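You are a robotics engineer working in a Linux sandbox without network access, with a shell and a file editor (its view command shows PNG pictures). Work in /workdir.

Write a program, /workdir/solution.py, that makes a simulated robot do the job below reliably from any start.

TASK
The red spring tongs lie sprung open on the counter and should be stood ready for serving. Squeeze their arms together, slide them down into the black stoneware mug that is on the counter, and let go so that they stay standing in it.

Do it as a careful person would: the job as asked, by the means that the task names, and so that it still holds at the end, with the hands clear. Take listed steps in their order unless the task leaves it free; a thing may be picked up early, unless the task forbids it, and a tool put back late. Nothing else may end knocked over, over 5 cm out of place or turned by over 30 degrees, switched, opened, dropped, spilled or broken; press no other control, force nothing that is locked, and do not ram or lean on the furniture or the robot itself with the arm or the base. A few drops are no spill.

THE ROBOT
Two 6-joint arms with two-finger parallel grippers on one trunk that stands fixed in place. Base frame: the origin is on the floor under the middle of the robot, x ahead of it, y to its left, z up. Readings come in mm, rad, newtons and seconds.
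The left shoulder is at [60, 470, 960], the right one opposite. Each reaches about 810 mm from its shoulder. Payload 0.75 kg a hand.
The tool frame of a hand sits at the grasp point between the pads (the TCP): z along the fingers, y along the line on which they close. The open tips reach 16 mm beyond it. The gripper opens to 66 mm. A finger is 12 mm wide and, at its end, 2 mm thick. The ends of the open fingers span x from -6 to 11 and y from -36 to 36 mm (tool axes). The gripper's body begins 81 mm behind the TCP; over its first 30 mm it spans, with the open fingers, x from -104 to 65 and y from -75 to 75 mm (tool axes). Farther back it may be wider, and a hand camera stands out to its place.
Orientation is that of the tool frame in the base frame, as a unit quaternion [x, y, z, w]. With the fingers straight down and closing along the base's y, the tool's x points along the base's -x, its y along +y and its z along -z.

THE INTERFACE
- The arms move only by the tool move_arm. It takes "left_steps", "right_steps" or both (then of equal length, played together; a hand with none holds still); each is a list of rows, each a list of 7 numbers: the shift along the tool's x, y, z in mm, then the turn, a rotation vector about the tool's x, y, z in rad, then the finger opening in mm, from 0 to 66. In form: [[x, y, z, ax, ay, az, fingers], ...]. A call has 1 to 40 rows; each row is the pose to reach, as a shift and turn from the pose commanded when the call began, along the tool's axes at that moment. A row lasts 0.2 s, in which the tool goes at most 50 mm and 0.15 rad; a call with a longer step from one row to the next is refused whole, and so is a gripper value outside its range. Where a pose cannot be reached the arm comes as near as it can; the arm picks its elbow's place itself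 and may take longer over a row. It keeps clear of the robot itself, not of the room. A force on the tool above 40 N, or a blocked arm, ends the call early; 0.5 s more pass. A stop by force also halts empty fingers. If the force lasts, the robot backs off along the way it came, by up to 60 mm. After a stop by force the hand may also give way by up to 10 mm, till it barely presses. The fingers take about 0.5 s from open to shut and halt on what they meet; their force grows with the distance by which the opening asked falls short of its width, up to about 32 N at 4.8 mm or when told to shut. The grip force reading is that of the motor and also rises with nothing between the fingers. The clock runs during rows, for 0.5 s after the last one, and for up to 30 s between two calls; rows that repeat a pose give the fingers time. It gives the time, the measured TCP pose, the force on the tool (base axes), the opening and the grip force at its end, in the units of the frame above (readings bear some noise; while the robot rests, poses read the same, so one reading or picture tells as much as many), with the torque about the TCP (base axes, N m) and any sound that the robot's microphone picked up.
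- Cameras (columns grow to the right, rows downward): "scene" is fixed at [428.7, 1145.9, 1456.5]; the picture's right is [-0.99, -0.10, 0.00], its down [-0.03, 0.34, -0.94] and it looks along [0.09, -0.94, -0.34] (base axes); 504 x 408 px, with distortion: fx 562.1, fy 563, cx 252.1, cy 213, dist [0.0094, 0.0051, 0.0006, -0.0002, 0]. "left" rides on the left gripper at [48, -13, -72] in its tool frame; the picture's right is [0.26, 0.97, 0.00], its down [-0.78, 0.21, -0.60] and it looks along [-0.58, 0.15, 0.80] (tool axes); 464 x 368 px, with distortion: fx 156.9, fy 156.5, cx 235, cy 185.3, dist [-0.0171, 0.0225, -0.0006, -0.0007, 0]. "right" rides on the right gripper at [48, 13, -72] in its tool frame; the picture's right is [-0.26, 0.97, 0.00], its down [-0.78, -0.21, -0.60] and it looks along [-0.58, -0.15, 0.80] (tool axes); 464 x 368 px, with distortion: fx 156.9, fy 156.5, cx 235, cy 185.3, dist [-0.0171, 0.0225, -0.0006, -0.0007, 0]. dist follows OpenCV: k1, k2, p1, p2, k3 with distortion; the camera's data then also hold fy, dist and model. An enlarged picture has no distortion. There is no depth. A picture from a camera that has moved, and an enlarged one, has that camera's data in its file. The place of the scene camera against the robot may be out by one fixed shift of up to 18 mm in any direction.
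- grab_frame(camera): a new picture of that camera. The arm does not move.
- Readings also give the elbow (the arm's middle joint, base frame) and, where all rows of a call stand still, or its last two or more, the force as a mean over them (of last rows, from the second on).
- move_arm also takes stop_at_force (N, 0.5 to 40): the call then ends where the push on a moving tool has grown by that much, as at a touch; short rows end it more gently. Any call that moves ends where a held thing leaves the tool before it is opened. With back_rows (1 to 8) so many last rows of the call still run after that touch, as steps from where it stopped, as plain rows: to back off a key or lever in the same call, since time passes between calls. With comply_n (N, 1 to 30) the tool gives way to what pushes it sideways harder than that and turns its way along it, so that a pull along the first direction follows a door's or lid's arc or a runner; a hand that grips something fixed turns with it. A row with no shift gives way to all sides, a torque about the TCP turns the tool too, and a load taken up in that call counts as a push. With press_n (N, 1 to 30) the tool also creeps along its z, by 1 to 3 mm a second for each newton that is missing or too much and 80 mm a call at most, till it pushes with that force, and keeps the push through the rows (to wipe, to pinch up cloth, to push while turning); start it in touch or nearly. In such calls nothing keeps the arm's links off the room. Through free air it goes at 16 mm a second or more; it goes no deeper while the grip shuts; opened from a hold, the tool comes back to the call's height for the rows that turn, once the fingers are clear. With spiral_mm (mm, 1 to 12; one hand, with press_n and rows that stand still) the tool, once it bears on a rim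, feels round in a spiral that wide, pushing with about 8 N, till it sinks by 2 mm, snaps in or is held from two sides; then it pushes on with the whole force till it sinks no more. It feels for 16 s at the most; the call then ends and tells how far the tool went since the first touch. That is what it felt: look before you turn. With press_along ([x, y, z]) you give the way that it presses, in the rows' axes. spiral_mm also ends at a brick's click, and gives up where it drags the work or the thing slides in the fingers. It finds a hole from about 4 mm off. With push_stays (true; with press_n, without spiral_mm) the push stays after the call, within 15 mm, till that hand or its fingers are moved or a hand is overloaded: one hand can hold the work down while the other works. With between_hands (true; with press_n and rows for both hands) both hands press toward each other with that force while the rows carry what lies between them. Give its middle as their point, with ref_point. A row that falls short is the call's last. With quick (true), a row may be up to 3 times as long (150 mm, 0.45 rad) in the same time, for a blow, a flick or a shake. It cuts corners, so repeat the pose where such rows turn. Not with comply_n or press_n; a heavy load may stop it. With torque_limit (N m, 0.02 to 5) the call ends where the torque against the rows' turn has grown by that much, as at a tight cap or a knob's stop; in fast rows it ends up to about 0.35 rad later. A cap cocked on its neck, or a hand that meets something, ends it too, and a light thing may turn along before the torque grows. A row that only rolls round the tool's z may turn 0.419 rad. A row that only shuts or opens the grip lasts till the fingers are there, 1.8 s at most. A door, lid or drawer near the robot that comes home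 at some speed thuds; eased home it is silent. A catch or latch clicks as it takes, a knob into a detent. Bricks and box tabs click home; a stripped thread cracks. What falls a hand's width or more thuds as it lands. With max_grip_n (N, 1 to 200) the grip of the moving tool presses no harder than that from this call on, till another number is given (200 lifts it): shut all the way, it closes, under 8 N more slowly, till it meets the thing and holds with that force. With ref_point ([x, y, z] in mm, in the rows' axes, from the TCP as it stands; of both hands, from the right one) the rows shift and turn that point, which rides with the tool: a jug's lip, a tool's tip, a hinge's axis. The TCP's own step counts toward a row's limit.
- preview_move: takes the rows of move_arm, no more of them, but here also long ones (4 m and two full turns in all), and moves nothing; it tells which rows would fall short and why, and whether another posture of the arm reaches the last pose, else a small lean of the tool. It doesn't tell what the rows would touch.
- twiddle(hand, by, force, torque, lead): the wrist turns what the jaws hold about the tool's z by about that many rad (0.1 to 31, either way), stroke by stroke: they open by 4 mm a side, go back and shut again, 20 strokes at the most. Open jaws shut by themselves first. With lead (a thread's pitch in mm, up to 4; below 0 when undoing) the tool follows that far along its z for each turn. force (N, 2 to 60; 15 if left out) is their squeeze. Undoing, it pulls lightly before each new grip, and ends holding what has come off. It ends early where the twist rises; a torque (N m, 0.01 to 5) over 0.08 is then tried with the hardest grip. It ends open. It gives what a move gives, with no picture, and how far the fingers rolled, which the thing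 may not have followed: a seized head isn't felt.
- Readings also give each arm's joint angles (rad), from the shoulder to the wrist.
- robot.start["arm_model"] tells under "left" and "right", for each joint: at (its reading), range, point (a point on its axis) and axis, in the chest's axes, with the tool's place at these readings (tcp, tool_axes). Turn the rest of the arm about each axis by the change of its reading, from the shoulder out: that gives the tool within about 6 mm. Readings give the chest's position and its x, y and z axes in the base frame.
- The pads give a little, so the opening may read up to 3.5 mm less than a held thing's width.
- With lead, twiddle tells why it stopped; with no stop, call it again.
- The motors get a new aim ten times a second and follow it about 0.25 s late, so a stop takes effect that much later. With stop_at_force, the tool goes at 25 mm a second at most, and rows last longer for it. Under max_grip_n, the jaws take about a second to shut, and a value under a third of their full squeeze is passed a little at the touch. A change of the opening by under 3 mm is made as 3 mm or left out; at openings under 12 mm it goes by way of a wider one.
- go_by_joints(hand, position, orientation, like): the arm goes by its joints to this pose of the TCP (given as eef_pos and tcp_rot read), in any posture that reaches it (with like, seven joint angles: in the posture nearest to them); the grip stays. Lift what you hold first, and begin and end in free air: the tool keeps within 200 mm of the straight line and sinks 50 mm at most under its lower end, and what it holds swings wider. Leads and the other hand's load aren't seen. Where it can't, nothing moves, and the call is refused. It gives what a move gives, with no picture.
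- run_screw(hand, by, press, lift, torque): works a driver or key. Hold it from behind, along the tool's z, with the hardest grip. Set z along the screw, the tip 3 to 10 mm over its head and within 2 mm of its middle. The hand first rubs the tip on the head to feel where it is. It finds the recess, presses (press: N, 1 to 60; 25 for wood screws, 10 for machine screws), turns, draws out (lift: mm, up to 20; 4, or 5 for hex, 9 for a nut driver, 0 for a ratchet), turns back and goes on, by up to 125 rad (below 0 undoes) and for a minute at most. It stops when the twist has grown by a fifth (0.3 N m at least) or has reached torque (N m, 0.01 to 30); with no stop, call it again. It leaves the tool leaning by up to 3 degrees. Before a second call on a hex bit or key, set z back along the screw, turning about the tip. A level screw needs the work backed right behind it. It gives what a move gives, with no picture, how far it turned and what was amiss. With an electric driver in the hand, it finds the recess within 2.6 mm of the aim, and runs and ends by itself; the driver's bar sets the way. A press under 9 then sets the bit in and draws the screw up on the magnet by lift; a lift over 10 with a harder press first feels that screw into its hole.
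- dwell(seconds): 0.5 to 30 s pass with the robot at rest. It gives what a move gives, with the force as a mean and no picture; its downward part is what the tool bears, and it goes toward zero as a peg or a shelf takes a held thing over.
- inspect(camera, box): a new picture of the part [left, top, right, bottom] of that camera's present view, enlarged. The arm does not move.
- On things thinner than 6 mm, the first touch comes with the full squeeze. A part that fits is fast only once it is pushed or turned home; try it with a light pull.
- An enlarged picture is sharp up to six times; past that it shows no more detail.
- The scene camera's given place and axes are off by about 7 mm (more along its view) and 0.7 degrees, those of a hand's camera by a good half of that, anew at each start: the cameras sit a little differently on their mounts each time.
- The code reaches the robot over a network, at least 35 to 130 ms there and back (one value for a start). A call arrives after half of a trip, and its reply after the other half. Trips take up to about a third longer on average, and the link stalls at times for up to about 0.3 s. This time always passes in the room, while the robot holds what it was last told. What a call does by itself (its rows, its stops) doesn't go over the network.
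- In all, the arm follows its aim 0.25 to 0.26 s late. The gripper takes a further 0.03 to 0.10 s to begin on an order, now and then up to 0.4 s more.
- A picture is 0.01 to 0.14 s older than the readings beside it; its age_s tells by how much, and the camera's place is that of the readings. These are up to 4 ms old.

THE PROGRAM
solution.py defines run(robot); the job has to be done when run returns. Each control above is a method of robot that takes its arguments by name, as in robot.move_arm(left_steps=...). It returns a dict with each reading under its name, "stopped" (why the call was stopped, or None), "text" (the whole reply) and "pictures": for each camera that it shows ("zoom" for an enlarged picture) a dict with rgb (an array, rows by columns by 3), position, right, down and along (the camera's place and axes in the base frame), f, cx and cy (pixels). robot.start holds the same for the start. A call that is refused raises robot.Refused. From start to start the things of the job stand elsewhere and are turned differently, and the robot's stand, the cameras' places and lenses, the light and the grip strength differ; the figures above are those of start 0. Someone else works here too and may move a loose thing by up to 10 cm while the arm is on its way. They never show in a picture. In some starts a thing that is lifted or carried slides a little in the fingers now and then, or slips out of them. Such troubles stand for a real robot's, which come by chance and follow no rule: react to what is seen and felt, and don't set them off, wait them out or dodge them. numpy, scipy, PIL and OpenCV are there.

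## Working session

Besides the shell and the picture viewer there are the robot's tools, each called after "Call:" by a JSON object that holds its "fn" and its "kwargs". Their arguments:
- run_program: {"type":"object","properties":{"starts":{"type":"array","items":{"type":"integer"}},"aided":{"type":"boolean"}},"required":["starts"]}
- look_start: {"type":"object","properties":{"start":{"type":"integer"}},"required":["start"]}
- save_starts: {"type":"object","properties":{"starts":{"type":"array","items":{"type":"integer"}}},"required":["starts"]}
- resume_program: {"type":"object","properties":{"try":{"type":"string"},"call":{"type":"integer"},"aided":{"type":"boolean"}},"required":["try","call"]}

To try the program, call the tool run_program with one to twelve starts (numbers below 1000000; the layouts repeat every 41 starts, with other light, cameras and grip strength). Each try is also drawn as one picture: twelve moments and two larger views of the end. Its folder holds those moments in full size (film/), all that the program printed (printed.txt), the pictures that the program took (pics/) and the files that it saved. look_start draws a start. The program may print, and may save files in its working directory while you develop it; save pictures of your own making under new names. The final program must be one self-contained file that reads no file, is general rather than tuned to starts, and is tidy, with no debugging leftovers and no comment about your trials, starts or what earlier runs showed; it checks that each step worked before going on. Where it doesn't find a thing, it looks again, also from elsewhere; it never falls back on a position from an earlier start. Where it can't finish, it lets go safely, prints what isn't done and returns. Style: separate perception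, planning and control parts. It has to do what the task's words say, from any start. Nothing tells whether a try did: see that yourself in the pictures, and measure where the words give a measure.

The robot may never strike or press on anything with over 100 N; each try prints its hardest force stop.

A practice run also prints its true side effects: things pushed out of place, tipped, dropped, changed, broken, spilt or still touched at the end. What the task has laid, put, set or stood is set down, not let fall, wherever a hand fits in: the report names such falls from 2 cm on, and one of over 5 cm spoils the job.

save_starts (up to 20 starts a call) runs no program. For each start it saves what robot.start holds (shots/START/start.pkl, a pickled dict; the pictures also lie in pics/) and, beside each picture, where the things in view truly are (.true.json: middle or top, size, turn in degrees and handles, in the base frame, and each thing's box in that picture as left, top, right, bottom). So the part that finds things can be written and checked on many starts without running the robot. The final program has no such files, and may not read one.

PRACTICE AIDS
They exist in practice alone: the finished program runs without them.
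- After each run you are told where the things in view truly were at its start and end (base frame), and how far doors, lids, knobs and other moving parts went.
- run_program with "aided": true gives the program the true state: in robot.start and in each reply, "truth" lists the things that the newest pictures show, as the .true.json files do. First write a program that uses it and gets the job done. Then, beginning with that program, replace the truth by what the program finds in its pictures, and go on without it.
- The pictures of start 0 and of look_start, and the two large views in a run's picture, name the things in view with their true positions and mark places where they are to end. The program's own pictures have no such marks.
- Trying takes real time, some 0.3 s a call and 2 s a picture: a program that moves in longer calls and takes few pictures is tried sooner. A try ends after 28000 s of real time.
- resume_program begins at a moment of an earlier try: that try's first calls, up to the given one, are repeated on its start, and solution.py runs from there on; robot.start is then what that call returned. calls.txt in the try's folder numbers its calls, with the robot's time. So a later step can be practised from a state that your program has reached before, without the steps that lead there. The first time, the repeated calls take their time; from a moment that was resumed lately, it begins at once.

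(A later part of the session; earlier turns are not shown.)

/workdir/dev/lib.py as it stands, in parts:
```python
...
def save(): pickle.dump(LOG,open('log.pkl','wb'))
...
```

Call:
{"fn": "run_program", "kwargs": {"starts": [9,2,19,21,4,27,28,12], "aided": true}}

```text
start 9: the program ran to its end; ended at 126 s after 65 calls; force stops 0; side effects: none; picture: runs/012_start9/film.png
truly, at the start (base frame, mm): tongs middle [446.0, -88.0, 935.0], turned 92.0 degrees; fat mug top [547.0, -255.0, 924.0], turned 3.0 degrees; stoneware mug middle [564.0, -254.0, 966.0], turned 3.0 degrees; coffee drawer middle [536.0, 553.0, 747.0], slid to 0.0 (shut 0.0, open 420.0); pod drawer middle [744.0, 643.0, 1194.0], slid to 0.0 (shut 0.0, open 85.0); wine glass middle [765.0, 490.0, 1373.0], turned -180.0 degrees
truly, at the end (base frame, mm): tongs middle [551.0, -273.0, 1060.0], turned 115.0 degrees; fat mug top [547.0, -255.0, 924.0], turned 3.0 degrees; stoneware mug middle [564.0, -254.0, 966.0], turned 3.0 degrees; left front burner knob middle [430.0, -775.0, 935.0], turned to 0.0 degrees (shut 0.0, open 240.0)
truly, parts that move: coffee drawer slides from 0 (shut) to 420 (open) mm: 0 at the start, 0 to 0 on the way, 0 at the end; pod drawer slides from 0 (shut) to 85 (open) mm: 0 at the start, 0 to 0 on the way, 0 at the end; top cutlery drawer slides from 0 (shut) to 420 (open) mm: 0 at the start, 0 to 0 on the way, 0 at the end; left front burner knob turns from 0 (shut) to 240 (open) degrees: 0 at the start, 0 to 0 on the way, 0 at the end
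Starting over: the tongs moved away from under the hand.
Done: the tongs stand in the mug.

start 2: the program ran to its end; ended at 305 s after 157 calls; force stops 0; side effects: none; picture: runs/012_start2/film.png
truly, at the start (base frame, mm): tongs middle [615.0, 273.0, 935.0], turned -123.0 degrees; fat mug top [547.0, -75.0, 924.0], turned -79.0 degrees; stoneware mug middle [550.0, -92.0, 966.0], turned -79.0 degrees
truly, at the end (base frame, mm): tongs middle [537.0, -120.0, 1063.0], turned 57.0 degrees; fat mug top [547.0, -75.0, 924.0], turned -79.0 degrees; left front burner knob middle [480.0, -675.0, 935.0], turned to 0.0 degrees (shut 0.0, open 240.0); left back burner knob middle [590.0, -675.0, 935.0], turned to 0.0 degrees (shut 0.0, open 240.0); right front burner knob middle [480.0, -785.0, 935.0], turned to 0.0 degrees (shut 0.0, open 240.0)
truly, parts that move: left front burner knob turns from 0 (shut) to 240 (open) degrees: 0 at the start, 0 to 0 on the way, 0 at the end; left back burner knob turns from 0 (shut) to 240 (open) degrees: 0 at the start, 0 to 0 on the way, 0 at the end; right front burner knob turns from 0 (shut) to 240 (open) degrees: 0 at the start, 0 to 0 on the way, 0 at the end; top cutlery drawer slides from 0 (shut) to 420 (open) mm: 0 at the start, 0 to 0 on the way, 0 at the end; coffee drawer slides from 0 (shut) to 420 (open) mm: 0 at the start, 0 to 0 on the way, 0 at the end
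Starting over: the tips could not be brought into the mug.
Done: the tongs stand in the mug.

start 19: the program ran to its end; ended at 97 s after 49 calls; force stops 0; side effects: none; picture: runs/012_start19/film.png
truly, at the start (base frame, mm): tongs middle [393.0, 296.0, 935.0], turned 63.0 degrees; fat mug top [543.0, -61.0, 924.0], turned 47.0 degrees; left front burner knob middle [430.0, -725.0, 935.0], turned to 0.0 degrees (shut 0.0, open 240.0); left back burner knob middle [540.0, -725.0, 935.0], turned to 0.0 degrees (shut 0.0, open 240.0); right front burner knob middle [430.0, -835.0, 935.0], turned to 0.0 degrees (shut 0.0, open 240.0)
truly, at the end (base frame, mm): tongs middle [491.0, -55.0, 1053.0], turned -16.0 degrees; fat mug top [543.0, -61.0, 924.0], turned 47.0 degrees; left front burner knob middle [430.0, -725.0, 935.0], turned to 0.0 degrees (shut 0.0, open 240.0); left back burner knob middle [540.0, -725.0, 935.0], turned to 0.0 degrees (shut 0.0, open 240.0)
truly, parts that move: left front burner knob turns from 0 (shut) to 240 (open) degrees: 0 at the start, 0 to 0 on the way, 0 at the end; left back burner knob turns from 0 (shut) to 240 (open) degrees: 0 at the start, 0 to 0 on the way, 0 at the end; right front burner knob turns from 0 (shut) to 240 (open) degrees: 0 at the start, 0 to 0 on the way, 0 at the end; top cutlery drawer slides from 0 (shut) to 420 (open) mm: 0 at the start, 0 to 0 on the way, 0 at the end; coffee drawer slides from 0 (shut) to 420 (open) mm: 0 at the start, 0 to 0 on the way, 0 at the end
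Done: the tongs stand in the mug.

start 21: the program ran to its end; ended at 302 s after 152 calls; force stops 0; side effects: none; picture: runs/012_start21/film.png
truly, at the start (base frame, mm): tongs middle [491.0, 159.0, 935.0], turned 152.0 degrees; stoneware mug middle [460.0, -108.0, 966.0], turned -135.0 degrees
truly, at the end (base frame, mm): tongs middle [470.0, -107.0, 1067.0], turned 4.0 degrees; fat mug top [472.0, -96.0, 924.0], turned -135.0 degrees; left front burner knob middle [430.0, -775.0, 935.0], turned to 0.0 degrees (shut 0.0, open 240.0)
truly, parts that move: left front burner knob turns from 0 (shut) to 240 (open) degrees: 0 at the start, 0 to 0 on the way, 0 at the end; top cutlery drawer slides from 0 (shut) to 420 (open) mm: 0 at the start, 0 to 0 on the way, 0 at the end; coffee drawer slides from 0 (shut) to 420 (open) mm: 0 at the start, 0 to 0 on the way, 0 at the end
Starting over: the tips could not be brought into the mug.
Done: the tongs stand in the mug.

start 4: the program ran to its end; ended at 317 s after 163 calls; force stops 0; side effects: none; picture: runs/012_start4/film.png
truly, at the start (base frame, mm): tongs middle [607.0, 283.0, 935.0], turned -26.0 degrees; fat mug top [508.0, 5.0, 924.0], turned -98.0 degrees; stoneware mug middle [506.0, -12.0, 966.0], turned -98.0 degrees
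truly, at the end (base frame, mm): tongs middle [499.0, 1.0, 1066.0], turned -44.0 degrees; fat mug top [508.0, 5.0, 924.0], turned -98.0 degrees; left front burner knob middle [430.0, -675.0, 935.0], turned to 0.0 degrees (shut 0.0, open 240.0); left back burner knob middle [540.0, -675.0, 935.0], turned to 0.0 degrees (shut 0.0, open 240.0); right front burner knob middle [430.0, -785.0, 935.0], turned to 0.0 degrees (shut 0.0, open 240.0)
truly, parts that move: left front burner knob turns from 0 (shut) to 240 (open) degrees: 0 at the start, 0 to 0 on the way, 0 at the end; left back burner knob turns from 0 (shut) to 240 (open) degrees: 0 at the start, 0 to 0 on the way, 0 at the end; right front burner knob turns from 0 (shut) to 240 (open) degrees: 0 at the start, 0 to 0 on the way, 0 at the end; top cutlery drawer slides from 0 (shut) to 420 (open) mm: 0 at the start, 0 to 0 on the way, 0 at the end; coffee drawer slides from 0 (shut) to 420 (open) mm: 0 at the start, 0 to 0 on the way, 0 at the end; pod drawer slides from 0 (shut) to 85 (open) mm: 0 at the start, 0 to 0 on the way, 0 at the end
Starting over: the tips could not be brought into the mug.
Done: the tongs stand in the mug.

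start 27: the program ran to its end; ended at 99 s after 48 calls; force stops 0; side effects: none; picture: runs/012_start27/film.png
truly, at the start (base frame, mm): tongs middle [519.0, 272.0, 935.0], turned -64.0 degrees; fat mug top [477.0, 20.0, 924.0], turned -83.0 degrees; tent card middle [714.0, 265.0, 968.0], turned -118.0 degrees; left front burner knob middle [430.0, -775.0, 935.0], turned to 0.0 degrees (shut 0.0, open 240.0); stoneware mug middle [479.0, 3.0, 966.0], turned -83.0 degrees; left back burner knob middle [540.0, -775.0, 935.0], turned to 0.0 degrees (shut 0.0, open 240.0)
truly, at the end (base frame, mm): tongs middle [474.0, -1.0, 1060.0], turned 83.0 degrees; fat mug top [477.0, 20.0, 924.0], turned -83.0 degrees; left front burner knob middle [430.0, -775.0, 935.0], turned to 0.0 degrees (shut 0.0, open 240.0); left back burner knob middle [540.0, -775.0, 935.0], turned to 0.0 degrees (shut 0.0, open 240.0); right front burner knob middle [430.0, -885.0, 935.0], turned to 0.0 degrees (shut 0.0, open 240.0)
truly, parts that move: left front burner knob turns from 0 (shut) to 240 (open) degrees: 0 at the start, 0 to 0 on the way, 0 at the end; left back burner knob turns from 0 (shut) to 240 (open) degrees: 0 at the start, 0 to 0 on the way, 0 at the end; right front burner knob turns from 0 (shut) to 240 (open) degrees: 0 at the start, 0 to 0 on the way, 0 at the end; coffee drawer slides from 0 (shut) to 420 (open) mm: 0 at the start, 0 to 0 on the way, 0 at the end; top cutlery drawer slides from 0 (shut) to 420 (open) mm: 0 at the start, 0 to 0 on the way, 0 at the end
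Done: the tongs stand in the mug.

start 28: the program ran to its end; ended at 124 s after 65 calls; force stops 0; side effects: none; picture: runs/012_start28/film.png
truly, at the start (base frame, mm): tongs middle [417.0, 239.0, 935.0], turned 40.0 degrees; stoneware mug middle [445.0, 39.0, 966.0], turned 102.0 degrees; tent card middle [738.0, 315.0, 968.0], turned -118.0 degrees
truly, at the end (base frame, mm): tongs middle [438.0, 25.0, 1059.0], turned -18.0 degrees; left front burner knob middle [430.0, -725.0, 935.0], turned to 0.0 degrees (shut 0.0, open 240.0); left back burner knob middle [540.0, -725.0, 935.0], turned to 0.0 degrees (shut 0.0, open 240.0)
truly, parts that move: left front burner knob turns from 0 (shut) to 240 (open) degrees: 0 at the start, 0 to 0 on the way, 0 at the end; top cutlery drawer slides from 0 (shut) to 420 (open) mm: 0 at the start, 0 to 0 on the way, 0 at the end; coffee drawer slides from 0 (shut) to 420 (open) mm: 0 at the start, 0 to 0 on the way, 0 at the end; left back burner knob turns from 0 (shut) to 240 (open) degrees: 0 at the start, 0 to 0 on the way, 0 at the end
Starting over: the tongs moved away from under the hand.
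Done: the tongs stand in the mug.

start 12: the program ran to its end; ended at 139 s after 68 calls; force stops 0; side effects: none; picture: runs/012_start12/film.png
truly, at the start (base frame, mm): tongs middle [671.0, 200.0, 935.0], turned -29.0 degrees; fat mug top [705.0, -159.0, 924.0], turned 136.0 degrees
truly, at the end (base frame, mm): tongs middle [678.0, -189.0, 1059.0], turned 33.0 degrees; left front burner knob middle [480.0, -725.0, 935.0], turned to 0.0 degrees (shut 0.0, open 240.0)
truly, parts that move: top cutlery drawer slides from 0 (shut) to 420 (open) mm: 0 at the start, 0 to 0 on the way, 0 at the end; left front burner knob turns from 0 (shut) to 240 (open) degrees: 0 at the start, 0 to 0 on the way, 0 at the end
Done: the tongs stand in the mug.
```

```bash
cd /workdir; for s in 2; do echo == $s; grep -vE "follow" runs/012_start$s/events.txt | cut -c1-220; done
```

```text
== 2
[1] find_mug scene grab 0.65 [ 669. -453.  896.] lean [3. 3.] err [ 122. -378.  -24.] 0.3s
[2] find_mug scene insp 0.57 [ 685. -472.  894.] lean [1. 3.] err [ 138. -397.  -26.] 0.1s
[3] find_mug left grab 0.00  0.0s
[4] find_mug right grab 0.92 [528. -80. 907.] lean [ 4. -2.] err [-19.  -5. -13.] 0.2s
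[7] find_mug left grab 0.50 [ 281. -144.  897.] lean [-1.  0.] err [-266.  -69.  -23.] 0.2s
[8] find_mug left insp 0.48 [ 264. -138.  902.] lean [0. 0.] err [-283.  -63.  -18.] 0.1s
[9] find_mug scene grab 0.69 [ 603. -380.  912.] lean [2. 1.] err [  56. -305.   -8.] 0.2s
[10] find_mug scene insp 0.50 [ 596. -354.  912.] lean [ 3. -2.] err [  49. -279.   -8.] 0.1s
[13] find_mug right grab 0.85 [529. -65. 918.] lean [ 3. -3.] err [-18.  10.  -2.] 0.2s
[14] find_lying_tongs scene grab 0.86 [629. 304. 944.] dir [-0.54 -0.84  0.01] sp 0.113 err [ 9. -4.  9.] 0.8s
[14] plan left s105 p0 r14 f1 relay False
[17] find_lying_tongs left grab 0.88 [623. 308. 938.] dir [-0.57 -0.83 -0.01] sp 0.110 err [ 3. -0.  3.] 0.1s
[17] plan left s105 p0 r14 f1 relay False
[19] track_lying_tongs left grab 0.90 [623. 307. 937.] dir [-0.57 -0.82 -0.01] sp 0.110 err [ 3. -1.  2.] 0.0s
[21] track_lying_tongs left grab 0.90 [623. 307. 937.] dir [-0.57 -0.82 -0.02] sp 0.109 err [ 3. -1.  2.] 0.0s
[23] track_lying_tongs left grab 0.85 [623. 306. 936.] dir [-0.57 -0.82 -0.02] sp 0.109 err [ 3. -2.  1.] 0.0s
[24] grip left gap 46.1 0.2
[25] touch_down [615. 295. 942.] F[17. -5.  8.] t38.8
[26] grip left gap 11.5 19.9
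[30] find_mug right insp 0.90 [510. -73. 911.] lean [ 5. -3.] err [-37.   2.  -9.] 0.1s
[30] find_held_tongs right insp 0.61 [ 519.  -73. 1214.] dir [-0.06 -0.18 -0.98] sp -0.013 err [-16. -17. -17.] 0.3s
[30] corrected tips [ -1.  -5. 140.] -> [-11. -22. 138.] spin [-0.  5.  1.] misfit 0.4 from [[-15.0, -23.0, 140.0]] true foot 143.0 tilt 103
[32] find_mug right insp 0.74 [526. -60. 934.] lean [ 2. -4.] err [-21.  15.  14.] 0.1s
[32] find_held_tongs right insp 0.75 [ 519.  -69. 1240.] dir [ 0.01 -0.09 -1.  ] sp -0.013 err [-16. -13.   9.] 0.2s
[32] corrected tips [ -1.  -5. 140.] -> [-16. -22. 144.] spin [-0.  4.  4.] misfit 4.6 from [[-15.0, -23.0, 140.0], [-11.0, -15.0, 142.0]] true foot 142.0 tilt 103
[35] find_mug right insp 0.94 [510. -73. 912.] lean [ 5. -3.] err [-37.   2.  -8.] 0.1s
[35] stays True 0.95/0.94 [-0.  0.  0.]
[35] find_held_tongs right insp 0.56 [ 531.  -69. 1209.] dir [ 0.03 -0.08 -1.  ] sp -0.013 err [-17. -18. -21.] 0.3s
[35] corrected tips [  3.  -2. 139.] -> [  5.  -5. 139.] spin [-0.  1. -0.] misfit 0.7 from [[15.0, -3.0, 134.0]] true foot 139.0 tilt 99
[37] stays True 0.81/0.94 [-0.2  0.   0.1]
[37] find_held_tongs right insp 0.54 [ 532.  -66. 1167.] dir [-0.05 -0.07 -1.  ] sp -0.014 err [-18. -12. -22.] 0.2s
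[37] corrected tips [ 3. -4. 98.] -> [ 1. -2. 95.] spin [-0. -0.  0.] misfit 1.4 from [[6.0, -1.0, 90.0]] true foot 98.0 tilt 97
[39] stays True 0.85/0.94 [-0.1 -0.   0.2]
[39] find_held_tongs right insp 0.44 [ 530.  -63. 1137.] dir [ 0.   -0.05 -1.  ] sp -0.012 err [-17.  -9. -22.] 0.2s
[39] lower False tips [ 1. -4. 65.]
[44] find_mug right insp 0.94 [511. -72. 913.] lean [ 5. -3.] err [-36.   3.  -7.] 0.1s
[44] find_held_tongs right insp 0.55 [ 534.  -59. 1215.] dir [ 0.03 -0.15 -0.99] sp -0.012 err [-10. -16. -19.] 0.3s
[44] corrected tips [  3.  -6. 143.] -> [ 12.  -5. 142.] spin [-0.  1. -1.] misfit 0.1 from [[16.0, -4.0, 140.0]] true foot 145.0 tilt 102
[46] find_mug right insp 0.72 [526. -62. 934.] lean [ 2. -3.] err [-21.  13.  14.] 0.1s
[46] find_held_tongs right insp 0.73 [ 529.  -58. 1245.] dir [ 0.02 -0.14 -0.99] sp -0.014 err [-16. -15.  11.] 0.2s
[46] corrected tips [  3.  -6. 143.] -> [  4.  -7. 146.] spin [0. 0. 1.] misfit 1.3 from [[16.0, -4.0, 140.0], [2.0, -9.0, 147.0]] true foot 145.0 tilt 102
[49] find_mug right insp 0.92 [511. -72. 913.] lean [ 5. -3.] err [-36.   3.  -7.] 0.1s
[49] stays True 0.93/0.92 [-0. -0.  0.]
[49] find_held_tongs right insp 0.56 [ 524.  -72. 1211.] dir [-0.02 -0.07 -1.  ] sp -0.013 err [-16. -17. -17.] 0.3s
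[49] corrected tips [ -1.  -3. 137.] -> [ -4.  -5. 135.] spin [-0.  0.  1.] misfit 0.8 from [[-2.0, -5.0, 133.0]] true foot 138.0 tilt 97
[51] stays True 0.82/0.92 [ 0.   0.1 -0.1]
[51] find_held_tongs right insp 0.56 [ 535.  -63. 1184.] dir [-0.01 -0.08 -1.  ] sp -0.014 err [-11. -11. -20.] 0.2s
[51] corrected tips [  5.  -5. 111.] -> [  6.  -2. 111.] spin [ 0. -0. -0.] misfit 1.0 from [[13.0, 0.0, 106.0]] true foot 113.0 tilt 98
[53] stays True 0.86/0.92 [ 0.  -0.1  0. ]
[53] find_held_tongs right insp 0.53 [ 541.  -61. 1133.] dir [-0.11 -0.1  -0.99] sp -0.013 err [ -2.  -4. -23.] 0.3s
[53] corrected tips [-1. -5. 63.] -> [ 0. -5. 62.] spin [-0.  0. -0.] misfit 1.4 from [[6.0, -4.0, 57.0]] true foot 65.0 tilt 97
[55] stays True 0.85/0.92 [-0.2 -0.1 -0. ]
[55] find_held_tongs right insp 0.47 [ 519.  -62. 1078.] dir [ 0.04 -0.03 -1.  ] sp -0.012 err [-25.  -9. -18.] 0.2s
[55] corrected tips [ 1. -2.  1.] -> [9. 3. 3.] spin [ 0. -1. -2.] misfit 4.3 from [[14.0, 5.0, -0.0]] true foot 5.0 tilt 98
[57] stays True 0.85/0.92 [-0.3 -0.2 -0. ]
[57] find_held_tongs right insp 0.00  0.0s
[57] lower False tips [ 2. -5.  2.]
[61] find_mug right insp 0.92 [510. -73. 912.] lean [ 5. -3.] err [-37.   2.  -8.] 0.1s
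[61] find_held_tongs right insp 0.70 [ 530.  -75. 1206.] dir [-0.17 -0.12 -0.98] sp -0.013 err [-11. -13. -13.] 0.3s
[61] corrected tips [  0.  -9. 126.] -> [-12. -14. 125.] spin [-0. -0.  1.] misfit 0.4 from [[-20.0, -16.0, 131.0]] true foot 128.0 tilt 98
[63] find_mug right insp 0.69 [527. -60. 933.] lean [ 2. -4.] err [-20.  15.  13.] 0.2s
[63] find_held_tongs right insp 0.72 [ 523.  -74. 1230.] dir [-0.02 -0.06 -1.  ] sp -0.014 err [-18. -12.  11.] 0.3s
[63] corrected tips [  0.  -9. 126.] -> [-10. -13. 127.] spin [-0. -0.  1.] misfit 3.6 from [[-20.0, -16.0, 131.0], [-10.0, -15.0, 131.0]] true foot 129.0 tilt 98
[66] find_mug right insp 0.98 [510. -73. 912.] lean [ 5. -3.] err [-37.   2.  -8.] 0.1s
[66] stays True 0.98/0.98 [-0.  0.  0.]
[66] find_held_tongs right insp 0.53 [ 537.  -66. 1213.] dir [-0.03 -0.1  -0.99] sp -0.013 err [-11. -15. -16.] 0.3s
[66] corrected tips [  4.  -2. 137.] -> [  6.  -4. 138.] spin [ 0.  1. -0.] misfit 0.5 from [[9.0, -4.0, 136.0]] true foot 139.0 tilt 99
[68] stays True 0.83/0.98 [0.  0.1 0.1]
[68] find_held_tongs right insp 0.55 [ 538.  -64. 1173.] dir [-0.12 -0.11 -0.99] sp -0.013 err [-10. -10. -19.] 0.2s
[68] corrected tips [  2.  -6. 100.] -> [-0. -4. 97.] spin [ 0. -0.  0.] misfit 1.1 from [[-1.0, -4.0, 97.0]] true foot 101.0 tilt 98
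[70] stays True 0.85/0.98 [-0.1 -0.1  0.1]
[70] find_held_tongs right insp 0.41 [ 534.  -62. 1146.] dir [-0.02 -0.09 -1.  ] sp -0.013 err [-11.  -9. -21.] 0.2s
[70] lower False tips [-2. -6. 73.]
[75] find_mug right insp 0.93 [511. -71. 912.] lean [ 5. -3.] err [-36.   4.  -8.] 0.1s
[75] find_held_tongs right insp 0.57 [ 536.  -53. 1225.] dir [-0.14 -0.2  -0.97] sp -0.013 err [ -6. -12. -11.] 0.3s
[75] corrected tips [  1.  -5. 143.] -> [  1.  -5. 144.] spin [-0.  0.  1.] misfit 0.4 from [[-11.0, -7.0, 152.0]] true foot 146.0 tilt 103
[77] find_mug right insp 0.77 [523. -65. 937.] lean [ 3. -3.] err [-24.  10.  17.] 0.2s
[77] find_held_tongs right insp 0.72 [ 527.  -57. 1247.] dir [ 0.04 -0.13 -0.99] sp -0.015 err [-16. -15.  11.] 0.3s
[77] corrected tips [  1.  -5. 143.] -> [  3.  -4. 145.] spin [ 0.  0. -0.] misfit 1.6 from [[-11.0, -7.0, 152.0], [4.0, -4.0, 146.0]] true foot 146.0 tilt 103
[80] find_mug right insp 0.96 [511. -72. 912.] lean [ 5. -3.] err [-36.   3.  -8.] 0.1s
[80] stays True 0.96/0.96 [-0.  0. -0.]
[80] find_held_tongs right insp 0.55 [ 526.  -62. 1210.] dir [ 0.07 -0.13 -0.99] sp -0.013 err [-16. -18. -20.] 0.2s
[80] corrected tips [  2.  -6. 139.] -> [  5.  -7. 141.] spin [-0.  1. -0.] misfit 0.9 from [[15.0, -5.0, 135.0]] true foot 141.0 tilt 102
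[82] stays True 0.83/0.96 [-0.2  0.1  0.1]
[82] find_held_tongs right insp 0.56 [ 537.  -54. 1180.] dir [-0.18 -0.19 -0.97] sp -0.013 err [ -5.  -9. -13.] 0.2s
[82] corrected tips [  2.  -6. 103.] -> [ -2.  -6. 100.] spin [-0. -0.  1.] misfit 2.3 from [[-13.0, -9.0, 107.0]] true foot 103.0 tilt 101
[84] stays True 0.85/0.96 [-0.1 -0.1  0.1]
[84] find_held_tongs right insp 0.46 [ 526.  -54. 1142.] dir [ 0.03 -0.1  -0.99] sp -0.012 err [-19. -11. -19.] 0.2s
[84] corrected tips [ 2. -5. 68.] -> [ 7.  2. 69.] spin [-0. -1. -1.] misfit 3.5 from [[15.0, 4.0, 65.0]] true foot 71.0 tilt 102
[86] stays True 0.88/0.96 [-0.1 -0.1  0. ]
[86] find_held_tongs right insp 0.13 [ 514.  -46. 1098.] dir [-0.14 -0.17 -0.98] sp -0.012 err [-29.   3.   5.] 0.1s
[86] lower False tips [ 2. -9.  3.]
[91] find_mug right insp 0.97 [511. -73. 912.] lean [ 5. -3.] err [-36.   2.  -8.] 0.1s
[91] find_held_tongs right insp 0.61 [ 533.  -70. 1222.] dir [-0.06 -0.14 -0.99] sp -0.013 err [ -9. -16. -20.] 0.3s
[91] corrected tips [  2.  -4. 149.] -> [  0. -13. 145.] spin [-0.  2.  1.] misfit 0.2 from [[-1.0, -13.0, 146.0]] true foot 151.0 tilt 100
[93] find_mug right insp 0.75 [525. -62. 935.] lean [ 2. -3.] err [-22.  13.  15.] 0.1s
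[93] find_held_tongs right insp 0.73 [ 525.  -70. 1252.] dir [ 0.02 -0.09 -1.  ] sp -0.016 err [-17. -16.  10.] 0.2s
[93] corrected tips [  2.  -4. 149.] -> [ -2. -13. 149.] spin [0. 1. 1.] misfit 3.1 from [[-1.0, -13.0, 146.0], [-2.0, -14.0, 153.0]] true foot 152.0 tilt 100
[96] find_mug right insp 0.92 [510. -73. 913.] lean [ 5. -3.] err [-37.   2.  -7.] 0.1s
[96] stays True 0.92/0.92 [-0.  0. -0.]
[96] find_held_tongs right insp 0.57 [ 536.  -57. 1200.] dir [-0.11 -0.16 -0.98] sp -0.013 err [-10. -13. -14.] 0.2s
[96] corrected tips [  2.  -5. 122.] -> [  2.  -4. 121.] spin [ 0. -0.  0.] misfit 0.2 from [[-3.0, -5.0, 124.0]] true foot 124.0 tilt 101
[98] stays True 0.81/0.92 [-0.2  0.1 -0.1]
[98] find_held_tongs right insp 0.61 [ 534.  -56. 1181.] dir [-0.03 -0.15 -0.99] sp -0.013 err [ -8. -11. -19.] 0.2s
[98] corrected tips [  2.  -7. 108.] -> [  4.  -5. 108.] spin [-0. -0. -0.] misfit 1.1 from [[10.0, -3.0, 105.0]] true foot 111.0 tilt 102
[100] stays True 0.80/0.92 [-0.1 -0.2 -0. ]
[100] find_held_tongs right insp 0.42 [ 529.  -56. 1155.] dir [-0.09 -0.2  -0.98] sp -0.013 err [ -9. -11. -17.] 0.2s
[100] lower False tips [  0. -10.  81.]
[107] touch_down [392.  35. 939.] F[-5.  9.  2.] t202.7
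[108] grip left gap 65.9 0.1
[112] find_mug scene grab 0.60 [ 642. -424.  903.] lean [3. 2.] err [  95. -349.  -17.] 0.2s
[113] find_mug scene insp 0.56 [ 676. -401.  896.] lean [ 3. -3.] err [ 129. -326.  -24.] 0.1s
[114] find_mug left grab 0.08 [355. 557. 911.] lean [1. 0.] err [-192.  632.   -9.] 0.0s
[115] find_mug right grab 0.44 [ 436. -424.  943.] lean [-0. -1.] err [-111. -349.   23.] 0.2s
[117] find_mug right grab 0.94 [519. -71. 926.] lean [ 5. -3.] err [-28.   4.   6.] 0.3s
[118] find_lying_tongs scene grab 0.86 [414.  -1. 940.] dir [ 0.3   0.95 -0.01] sp 0.113 err [ 24. -28.   6.] 0.5s
[118] plan right s133 p20 r-14 f0 relay False
[120] find_lying_tongs right grab 0.80 [377.  25. 947.] dir [ 0.32  0.95 -0.01] sp 0.107 err [-13.  -2.  13.] 0.5s
[120] plan right s120 p25 r0 f0 relay False
[122] find_lying_tongs right grab 0.87 [375.  21. 937.] dir [ 0.31  0.95 -0.  ] sp 0.106 err [-15.  -6.   3.] 0.2s
[122] plan right s120 p25 r0 f0 relay False
[124] track_lying_tongs right grab 0.90 [383.  20. 936.] dir [0.33 0.95 0.  ] sp 0.109 err [-7. -7.  2.] 0.0s
[126] track_lying_tongs right grab 0.91 [384.  21. 937.] dir [ 0.32  0.95 -0.01] sp 0.111 err [-6. -6.  3.] 0.0s
[128] track_lying_tongs right grab 0.85 [386.  21. 936.] dir [0.33 0.95 0.  ] sp 0.112 err [-4. -6.  2.] 0.0s
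[130] track_lying_tongs right grab 0.81 [388.  20. 936.] dir [0.33 0.94 0.01] sp 0.111 err [-2. -7.  2.] 0.1s
[131] grip right gap 48.0 0.0
[132] touch_down [393.  45. 943.] F[ 9.  8. 17.] t240.9
[133] grip right gap 11.2 17.1
[138] find_mug left insp 0.73 [542. -71. 933.] lean [-1. -1.] err [-5.  4. 13.] 0.2s
[138] find_held_tongs left insp 0.78 [ 525.  -69. 1226.] dir [ 0.03 -0.04 -1.  ] sp -0.013 err [ 6. -9.  6.] 0.3s
[138] corrected tips [  2.   1. 137.] -> [-13.   0. 130.] spin [ 0. -3. -0.] misfit 0.5 from [[-8.0, -2.0, 127.0]] true foot 132.0 tilt 88
[140] find_mug left insp 0.75 [544. -67. 920.] lean [-1. -1.] err [-3.  8. -0.] 0.1s
[140] find_held_tongs left insp 0.59 [ 523.  -64. 1211.] dir [ 0.11 -0.07 -0.99] sp -0.015 err [ 4. -4. -8.] 0.2s
[140] corrected tips [  2.   1. 137.] -> [ -4.  -3. 127.] spin [ 0. -2.  5.] misfit 3.7 from [[-8.0, -2.0, 127.0], [-1.0, -7.0, 127.0]] true foot 131.0 tilt 88
[143] find_mug left insp 0.73 [542. -71. 933.] lean [-1. -1.] err [-5.  4. 13.] 0.1s
[143] stays True 0.72/0.73 [-0. -0.  0.]
[143] find_held_tongs left insp 0.79 [ 539.  -78. 1238.] dir [-0.    0.02 -1.  ] sp -0.014 err [  4. -10.   5.] 0.2s
[143] corrected tips [  1.  -3. 138.] -> [  1.  -2. 138.] spin [ 0. -0. -0.] misfit 0.3 from [[-0.0, -2.0, 138.0]] true foot 144.0 tilt 90
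[145] stays True 0.68/0.73 [ 0.1 -0.   0. ]
[145] find_held_tongs left insp 0.79 [ 539.  -76. 1205.] dir [-0.01  0.03 -1.  ] sp -0.013 err [  9. -11.   5.] 0.2s
[145] corrected tips [ -3.   3. 105.] -> [ -2.   2. 105.] spin [ 0. -0.  0.] misfit 0.3 from [[-2.0, 2.0, 105.0]] true foot 110.0 tilt 90
[147] stays True 0.69/0.73 [ 0.1  0.1 -0.1]
[147] find_held_tongs left insp 0.75 [ 542.  -76. 1169.] dir [-0.06  0.04 -1.  ] sp -0.013 err [ 11. -10.   7.] 0.2s
[147] corrected tips [-0.  1. 68.] -> [-2.  1. 66.] spin [-0. -0. -0.] misfit 0.5 from [[-8.0, 3.0, 70.0]] true foot 72.0 tilt 90
[149] stays True 0.70/0.73 [ 0.  -0.  -0.1]
[149] find_held_tongs left insp 0.76 [ 519.  -68. 1104.] dir [ 0.    0.04 -1.  ] sp -0.012 err [-9. -1.  3.] 0.2s
[149] corrected tips [1. 2. 7.] -> [-12.   6.   1.] spin [-0. -1. -2.] misfit 12.3 from [[-22.0, 10.0, 5.0]] true foot 12.0 tilt 90
[151] stays True 0.70/0.73 [-0.2  0.  -0.1]
[151] find_held_tongs left insp 0.73 [ 528.  -71. 1104.] dir [ 0.01  0.02 -1.  ] sp -0.012 err [-4. -3.  3.] 0.3s
[151] corrected tips [-2. -1.  1.] -> [-5.  0.  0.] spin [-0. -0. -1.] misfit 1.0 from [[-11.0, 3.0, 5.0]] true foot 13.0 tilt 90
[151] lower True tips [-5.  0.  0.]
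[152] grip right gap 65.9 0.1
[155] find_mug scene insp 0.51 [ 602. -137.  919.] lean [-0. -0.] err [ 55. -62.  -1.] 0.1s
[155] find_standing_tongs scene insp 0.41 [ 532. -116. 1080.] dir [ 0.43 -0.16 -0.89] sp 0.112 err [ 15.   7. -13.] 0.2s
[156] find_mug left insp 0.57 [541. -71. 934.] lean [-2. -1.] err [-6.  4. 14.] 0.1s
[156] find_standing_tongs left insp 0.67 [ 509. -117. 1097.] dir [ 0.21  0.34 -0.92] sp 0.103 err [-8.  6.  4.] 0.3s
```

```bash
cd /workdir/dev; cat show.py; python3 show.py 1.5 3 012_start2:30,32,35,39,57,86
```

```text
from t_scene import *
def load(run):
    import glob
    return pickle.load(open(glob.glob(f'../runs/{run}*')[0]+'/log.pkl','rb'))
def view_at(L,i):
    n,k,o=L[i]; cam=k['camera']; pic=list(o['pictures'].values())[0] if n=='inspect' else o['pictures'][cam]
    r=[x[2] for x in L[:i+1] if 'left_eef_pos' in x[2]][-1]; f=[]
    if cam!='scene':
        t=Pose(np.array(r[cam+'_eef_pos']),Rotation.from_quat(r[cam+'_tcp_rot']).as_matrix())
        f=[t.place((FINGER+(0,r[cam+'_finger_gap']/2,0))*(1,s,1)) for s in (-1,1)]
    return View(pic,f)
def drawn(L,i,k=1):
    v=view_at(L,i); tg=mg=None; txt=f'{i} {L[i][1]["camera"]}'
    for name,a,p,match,sp in L[i][2].get('fits',[]):
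        s=Sighting(None if p is None else Pose(*p),match,sp); txt+=f' {name.split("_")[1][:4]} {match:.2f}'
        if 'mug' in name: mg=s
        else: tg=s
    im=draw(v,tg,mg,k); cv2.putText(im,txt,(5,15),0,0.5,(0,255,0),1); return im
if __name__=='__main__':
    ims=[]; k=int(sys.argv[1]); n=int(sys.argv[2])
    for a in sys.argv[3:]:
        run,idx=a.split(':'); L=load(run)
        for i in idx.split(','): ims.append(drawn(L,int(i),k))
    sheet(ims,'../m.png',n,(464*k,374*k))Traceback (most recent call last):
  File "/workdir/dev/show.py", line 20, in <module>
    ims=[]; k=int(sys.argv[1]); n=int(sys.argv[2])
              ~~~^^^^^^^^^^^^^
ValueError: invalid literal for int() with base 10: '1.5'
```

View /workdir/m.png

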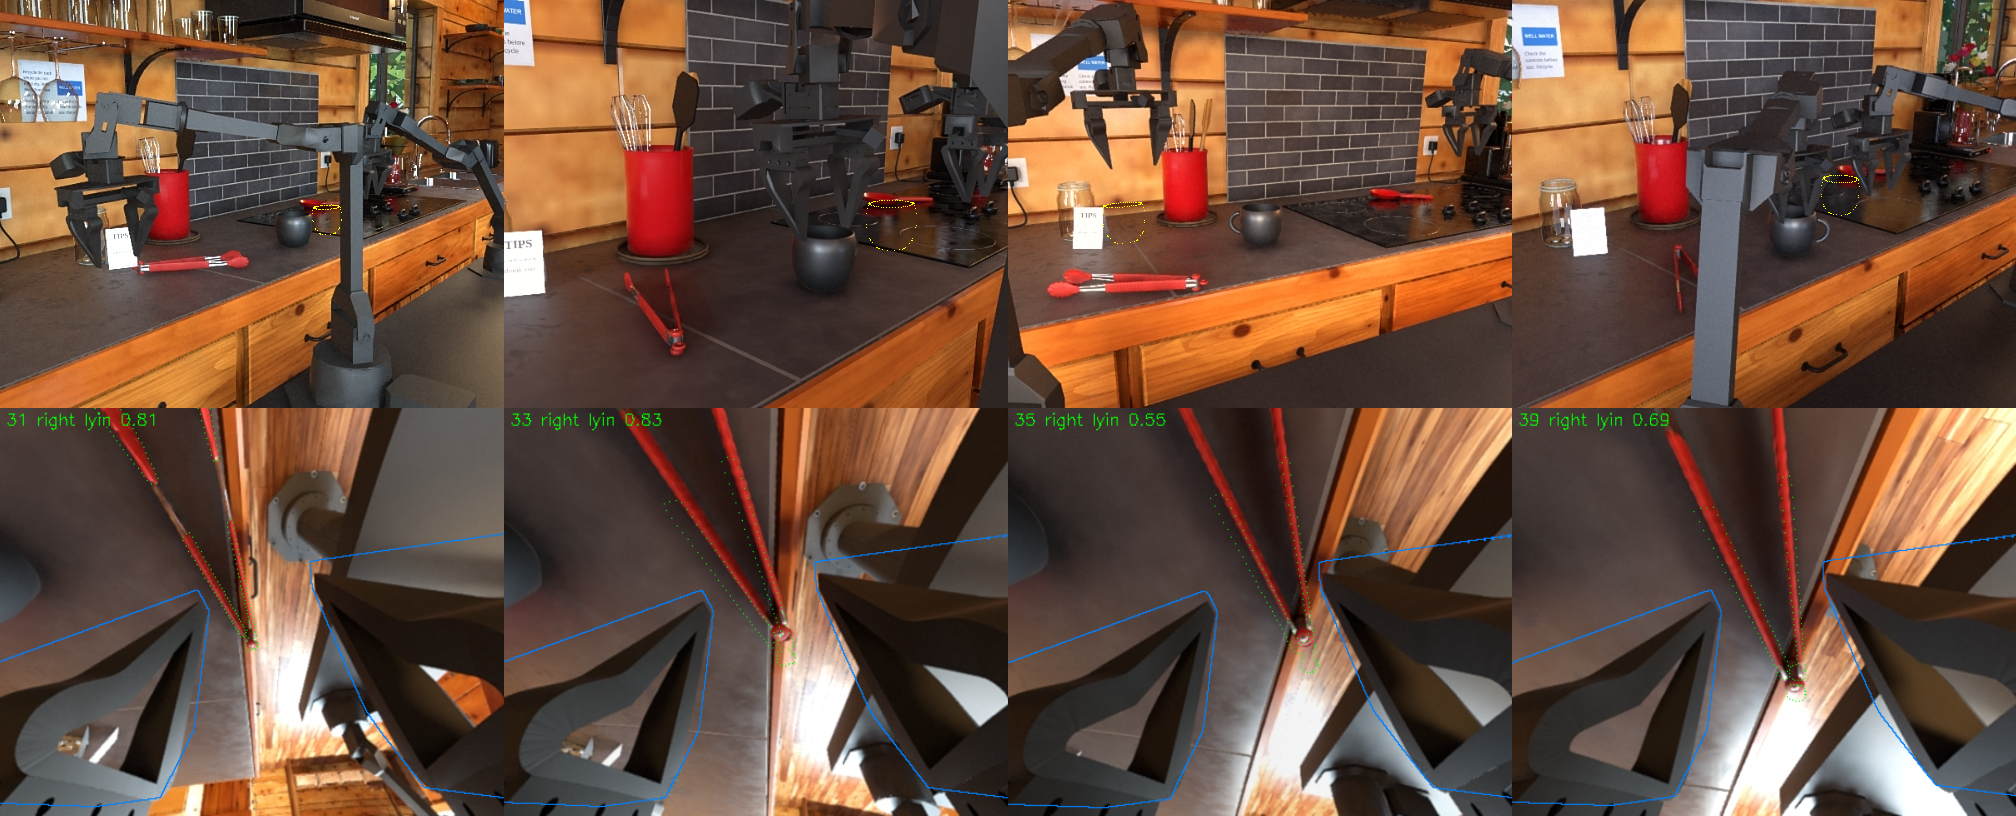

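```bash
cd /workdir/dev; python3 show.py 1 3 012_start2:30,32,35,39,57,86 && python3 -c "
from PIL import Image
im=Image.open('../m.png'); im.resize((int(im.width*1.3),int(im.height*1.3)),Image.LANCZOS).save('../m.png')"
```

```text
(no output)
```

View /workdir/m.png

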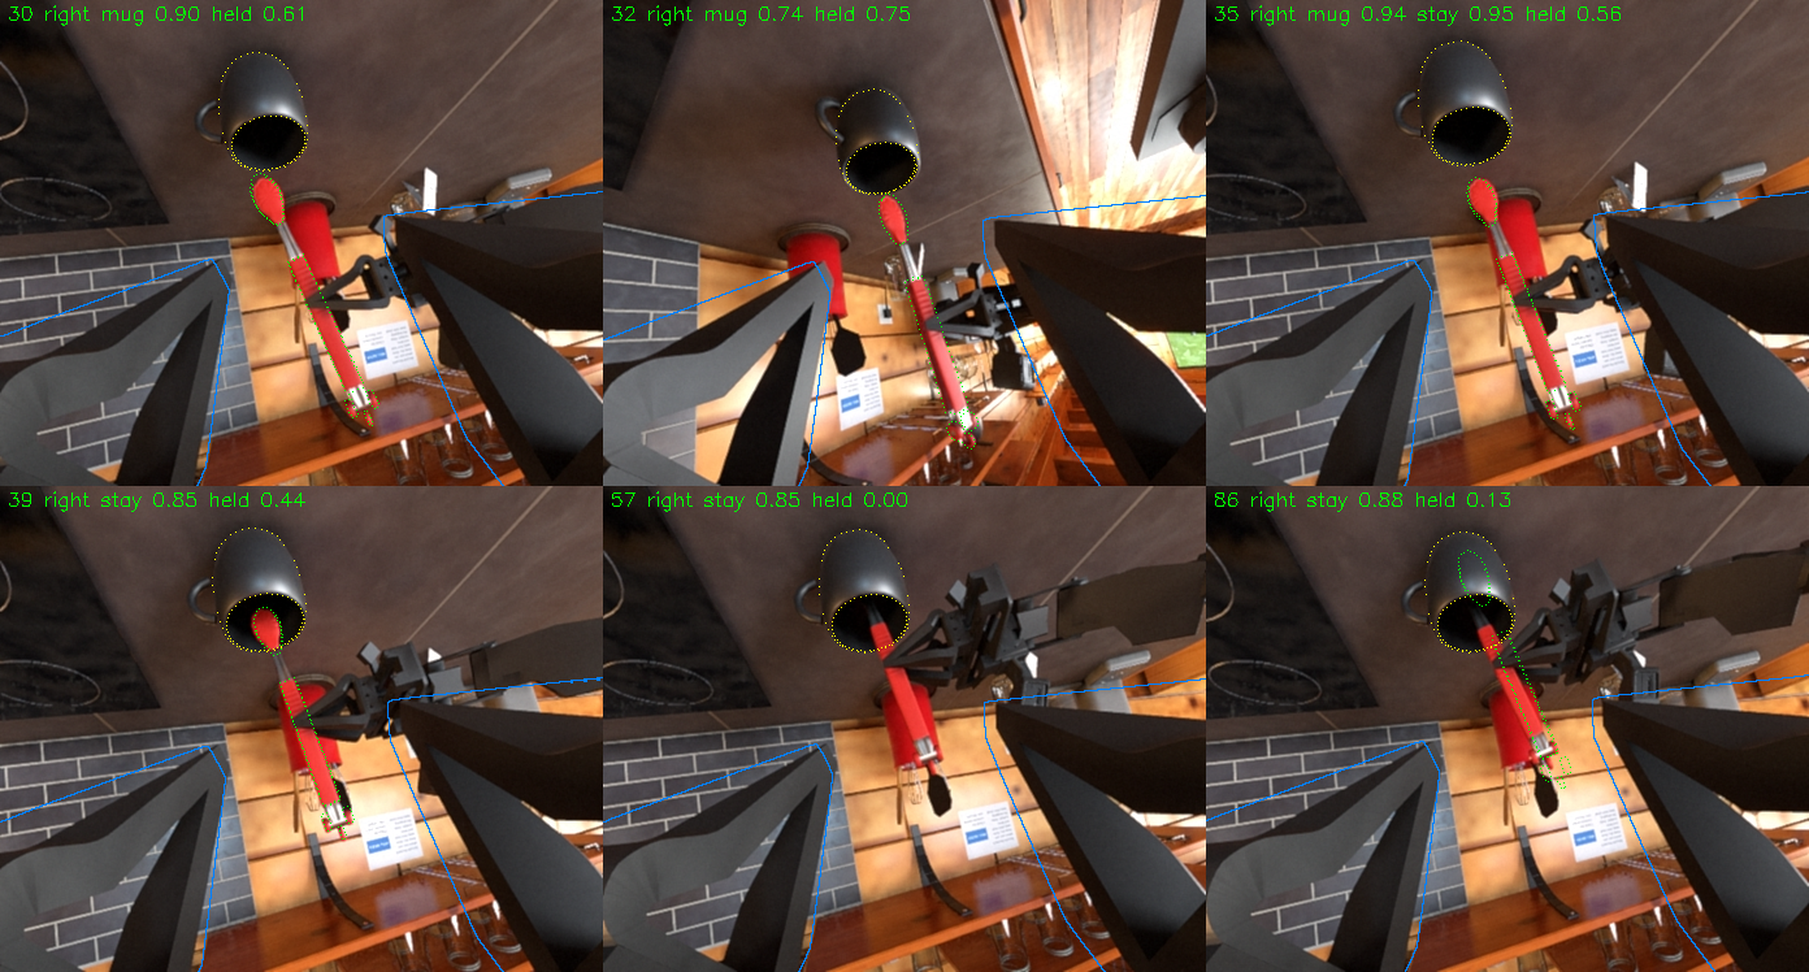

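```bash
cd /workdir; for s in 21 4; do echo == $s; grep -E "held|lower|plan|touch|stand" runs/012_start$s/events.txt | sed -E 's/dir \[[^]]*\]//; s/sp -?0\.[0-9]+//; s/find_held_tongs/held/' | cut -c1-100; done
```

```text
== 21
[15] plan left s105 p-10 r7 f1 relay False
[18] plan left s105 p-5 r0 f1 relay False
[20] plan left s105 p-5 r0 f1 relay False
[28] touch_down [510. 158. 940.] F[ 9. -8. 19.] t41.8
[33] held right in [ 461.  -81. 1228.]  sp -0.012 err [-15.   7.   0.] 0.3s
[35] held right in [ 450.  -87. 1220.]  sp -0.015 err [-26.   2.  -6.] 0.2s
[38] held right in [ 470.  -74. 1233.]  sp -0.012 err [-19.   6.  -0.] 0.2s
[40] held right in [ 483.  -75. 1201.]  sp -0.014 err [-9.  8.  0.] 0.2s
[42] held right in [ 472.  -82. 1161.]  sp -0.013 err [-17.   1.  -3.] 0.2s
[44] held right in [ 465.  -84. 1099.]  sp -0.013 err [-23.  -1.   3.] 0.3s
[44] lower False tips [-1. -2.  1.]
[48] held right in [ 473.  -77. 1228.]  sp -0.013 err [-15.   9.   6.] 0.3s
[50] held right in [ 462.  -84. 1216.]  sp -0.015 err [-26.   1.  -8.] 0.3s
[53] held right in [ 463.  -77. 1233.]  sp -0.012 err [-24.   6.   0.] 0.3s
[55] held right in [ 479.  -74. 1216.]  sp -0.013 err [-11.   9.   7.] 0.3s
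[57] held right in [ 478.  -78. 1163.]  sp -0.013 err [-10.   5.  -2.] 0.3s
[59] held right in [ 465.  -83. 1100.]  sp -0.012 err [-21.  -1.   1.] 0.3s
[59] lower False tips [-1. -3.  1.]
[63] held right in [ 473.  -77. 1231.]  sp -0.012 err [-17.   8.   6.] 0.4s
[65] held right in [ 463.  -83. 1217.]  sp -0.013 err [-26.   2. -10.] 0.2s
[68] held right in [ 467.  -75. 1233.]  sp -0.012 err [-21.   8.  -0.] 0.2s
[70] held right in [ 477.  -74. 1208.]  sp -0.013 err [-12.   9.   8.] 0.3s
[72] held right in [ 474.  -79. 1168.]  sp -0.013 err [-15.   4.  -2.] 0.2s
[74] held right in [ 455.  -87. 1101.]  sp -0.012 err [-31.  -4.   7.] 0.2s
[74] lower False tips [-2. -3. -0.]
[78] held right in [ 468.  -80. 1224.]  sp -0.012 err [-18.   7.   1.] 0.4s
[80] held right in [ 460.  -87. 1216.]  sp -0.015 err [-26.  -1.  -9.] 0.2s
[83] held right in [ 474.  -73. 1242.]  sp -0.013 err [-14.  10.  10.] 0.2s
[85] held right in [ 477.  -74. 1212.]  sp -0.013 err [-11.   9.   7.] 0.2s
[87] held right in [ 476.  -78. 1162.]  sp -0.013 err [-13.   3.  -3.] 0.2s
[89] held right in [ 461.  -86. 1099.]  sp -0.012 err [-24.  -3.   4.] 0.2s
[89] lower False tips [ 1. -3.  1.]
[93] held right in [ 495.  -73. 1216.]  sp -0.012 err [10. 13. -8.] 0.3s
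[95] held right in [ 458.  -85. 1218.]  sp -0.013 err [-27.   1.  -8.] 0.2s
[98] held right in [ 460.  -81. 1232.]  sp -0.012 err [-22.   5.  -5.] 0.2s
[100] held right in [ 469.  -78. 1205.]  sp -0.013 err [-12.   9.   8.] 0.2s
[102] held right in [ 471.  -80. 1170.]  sp -0.013 err [-15.   4.  -2.] 0.2s
[104] held right in [ 467.  -84. 1097.]  sp -0.012 err [-17.  -0.  -1.] 0.2s
[104] lower False tips [ 0. -2.  0.]
[110] touch_down [394.  77. 939.] F[ 5. -4. 12.] t206.7
[120] plan right s120 p30 r-7 f0 relay False
[122] plan right s105 p25 r-7 f0 relay False
[130] touch_down [390.  71. 938.] F[ 2.  2. 13.] t240.6
[135] held left in [ 467.  -90. 1237.]  sp -0.015 err [ -8. -10.   9.] 0.3s
[137] held left in [ 461. -101. 1231.]  sp -0.016 err [-14. -21.   3.] 0.2s
[140] held left in [ 465.  -89. 1246.]  sp -0.013 err [ -6. -10.  11.] 0.3s
[142] held left in [ 471.  -87. 1206.]  sp -0.014 err [ -4. -13.   9.] 0.3s
[144] held left in [ 472.  -98. 1173.]  sp -0.012 err [  1. -22.   9.] 0.2s
[146] held left in [ 460.  -66. 1115.]  sp -0.012 err [-12.  10.  13.] 0.2s
[146] lower True tips [-2.  2.  5.]
[151] find_standing_tongs scene in [ 465.  -90. 1116.]  sp 0.099 err [ 2.  4. 18.] 0.2s
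== 4
[9] plan left s120 p10 r0 f0 relay False
[11] plan left s120 p15 r0 f0 relay False
[21] touch_down [598. 274. 938.] F[ 7. -2. 18.] t24.9
[27] held right in [ 512.  -21. 1235.]  sp -0.012 err [ -6. -17.  -4.] 0.3s
[29] held right in [ 511.  -17. 1226.]  sp -0.013 err [ -7. -13. -12.] 0.2s
[32] held right in [ 506.  -15. 1227.]  sp -0.012 err [-15. -21.  -1.] 0.3s
[34] held right in [ 512.  -10. 1198.]  sp -0.013 err [-10. -21.  -5.] 0.2s
[36] held right in [ 506.  -12. 1155.]  sp -0.013 err [-10. -21.  -5.] 0.2s
[38] held right in [ 495.  -12. 1101.]  sp -0.012 err [-24. -24.   2.] 0.3s
[38] lower False tips [ 2. -0.  9.]
[42] held right in [ 512.   -5. 1230.]  sp -0.013 err [ -4. -17.   3.] 0.3s
[44] held right in [ 508.   -2. 1214.]  sp -0.012 err [ -8. -14. -12.] 0.3s
[47] held right in [ 514.   -8. 1236.]  sp -0.012 err [ -1. -15.   4.] 0.3s
[49] held right in [ 512.  -11. 1186.]  sp -0.013 err [-10. -20.  -7.] 0.3s
[51] held right in [ 516.  -10. 1153.]  sp -0.012 err [ -1. -17.  -7.] 0.3s
[53] held right in [ 515.   -4. 1095.]  sp -0.013 err [  0. -16.  -9.] 0.3s
[53] lower False tips [-1.  0. 10.]
[57] held right in [ 501.   -8. 1218.]  sp -0.012 err [-13. -20.  -8.] 0.3s
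[59] held right in [ 5.070e+02 -1.000e+00  1.214e+03]  sp -0.015 err [ -8. -13. -12.] 0.3s
[62] held right in [ 513.   -2. 1225.]  sp -0.012 err [ -5. -17.   3.] 0.2s
[64] held right in [ 515.    3. 1205.]  sp -0.013 err [ -4. -16.   3.] 0.3s
[66] held right in [ 5.06e+02 -1.00e+00  1.16e+03]  sp -0.013 err [-12. -20.  -5.] 0.2s
[68] held right in [ 502.   -3. 1094.]  sp -0.012 err [-15. -22.  -4.] 0.2s
[68] lower False tips [ 1. -4.  6.]
[72] held right in [ 522.    4. 1223.]  sp -0.012 err [  6. -12.  -4.] 0.3s
[74] held right in [ 509.    3. 1215.]  sp -0.013 err [ -7. -13. -12.] 0.2s
[77] held right in [ 499.  -15. 1215.]  sp -0.012 err [ -9. -19.  -7.] 0.2s
[79] held right in [ 515.  -12. 1181.]  sp -0.013 err [  0. -16.  -5.] 0.2s
[81] held right in [ 509.  -11. 1151.]  sp -0.013 err [ -3. -16.  -8.] 0.2s
[83] held right in [ 502.  -12. 1092.]  sp -0.012 err [ -9. -18.  -6.] 0.2s
[83] lower False tips [ 3. -1.  9.]
[87] held right in [ 509.   -9. 1228.]  sp -0.013 err [  1. -14.   5.] 0.3s
[89] held right in [ 501.   -8. 1212.]  sp -0.014 err [ -8. -13. -11.] 0.2s
[92] held right in [5.130e+02 1.000e+00 1.234e+03]  sp -0.013 err [ -2. -15.   4.] 0.2s
[94] held right in [ 520.    3. 1189.]  sp -0.012 err [  3. -13.  -3.] 0.2s
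[96] held right in [ 508.   -2. 1156.]  sp -0.013 err [ -5. -18.  -6.] 0.2s
[98] held right in [ 491.   -3. 1104.]  sp -0.012 err [-21. -22.   3.] 0.2s
[98] lower False tips [ 1. -2. 10.]
[104] touch_down [410. 258. 944.] F[ 1. -2.  9.] t195.2
[115] plan left s120 p10 r0 f1 relay False
[118] plan left s120 p10 r0 f1 relay False
[126] touch_down [412. 267. 937.] F[ 2. -3. 11.] t233.5
[131] held right in [ 504.   -7. 1232.]  sp -0.012 err [-11. -17.   2.] 0.3s
[133] held right in [ 505.   -5. 1216.]  sp -0.012 err [-11. -15. -13.] 0.2s
[136] held right in [ 501.  -11. 1227.]  sp -0.012 err [-14. -18.  -8.] 0.2s
[138] held right in [ 516.  -10. 1202.]  sp -0.013 err [ -3. -16.   7.] 0.2s
[140] held right in [ 508.   -6. 1161.]  sp -0.013 err [-14. -16.  -5.] 0.3s
[142] held right in [ 528.   10. 1112.]  sp -0.012 err [10.  5. 18.] 0.0s
[142] lower False tips [ 0. -2.  3.]
[147] held right in [ 505.   -9. 1211.]  sp -0.013 err [  1. -20. -11.] 0.3s
[149] held right in [ 502.  -20. 1214.]  sp -0.013 err [ -2. -31.  -7.] 0.2s
[152] held right in [ 513.   -5. 1215.]  sp -0.013 err [  1. -22. -13.] 0.2s
[154] held right in [ 508.  -11. 1184.]  sp -0.013 err [ -1. -22. -11.] 0.3s
[156] held right in [ 509.   -2. 1153.]  sp -0.012 err [  0. -19. -10.] 0.2s
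[158] held right in [ 508.    3. 1085.]  sp -0.012 err [ -3. -19. -14.] 0.3s
[158] lower True tips [-4. -3.  5.]
[162] find_standing_tongs scene in [ 493.    7. 1106.]  sp 0.102 err [ -8. -10.   9.] 0.3s
```

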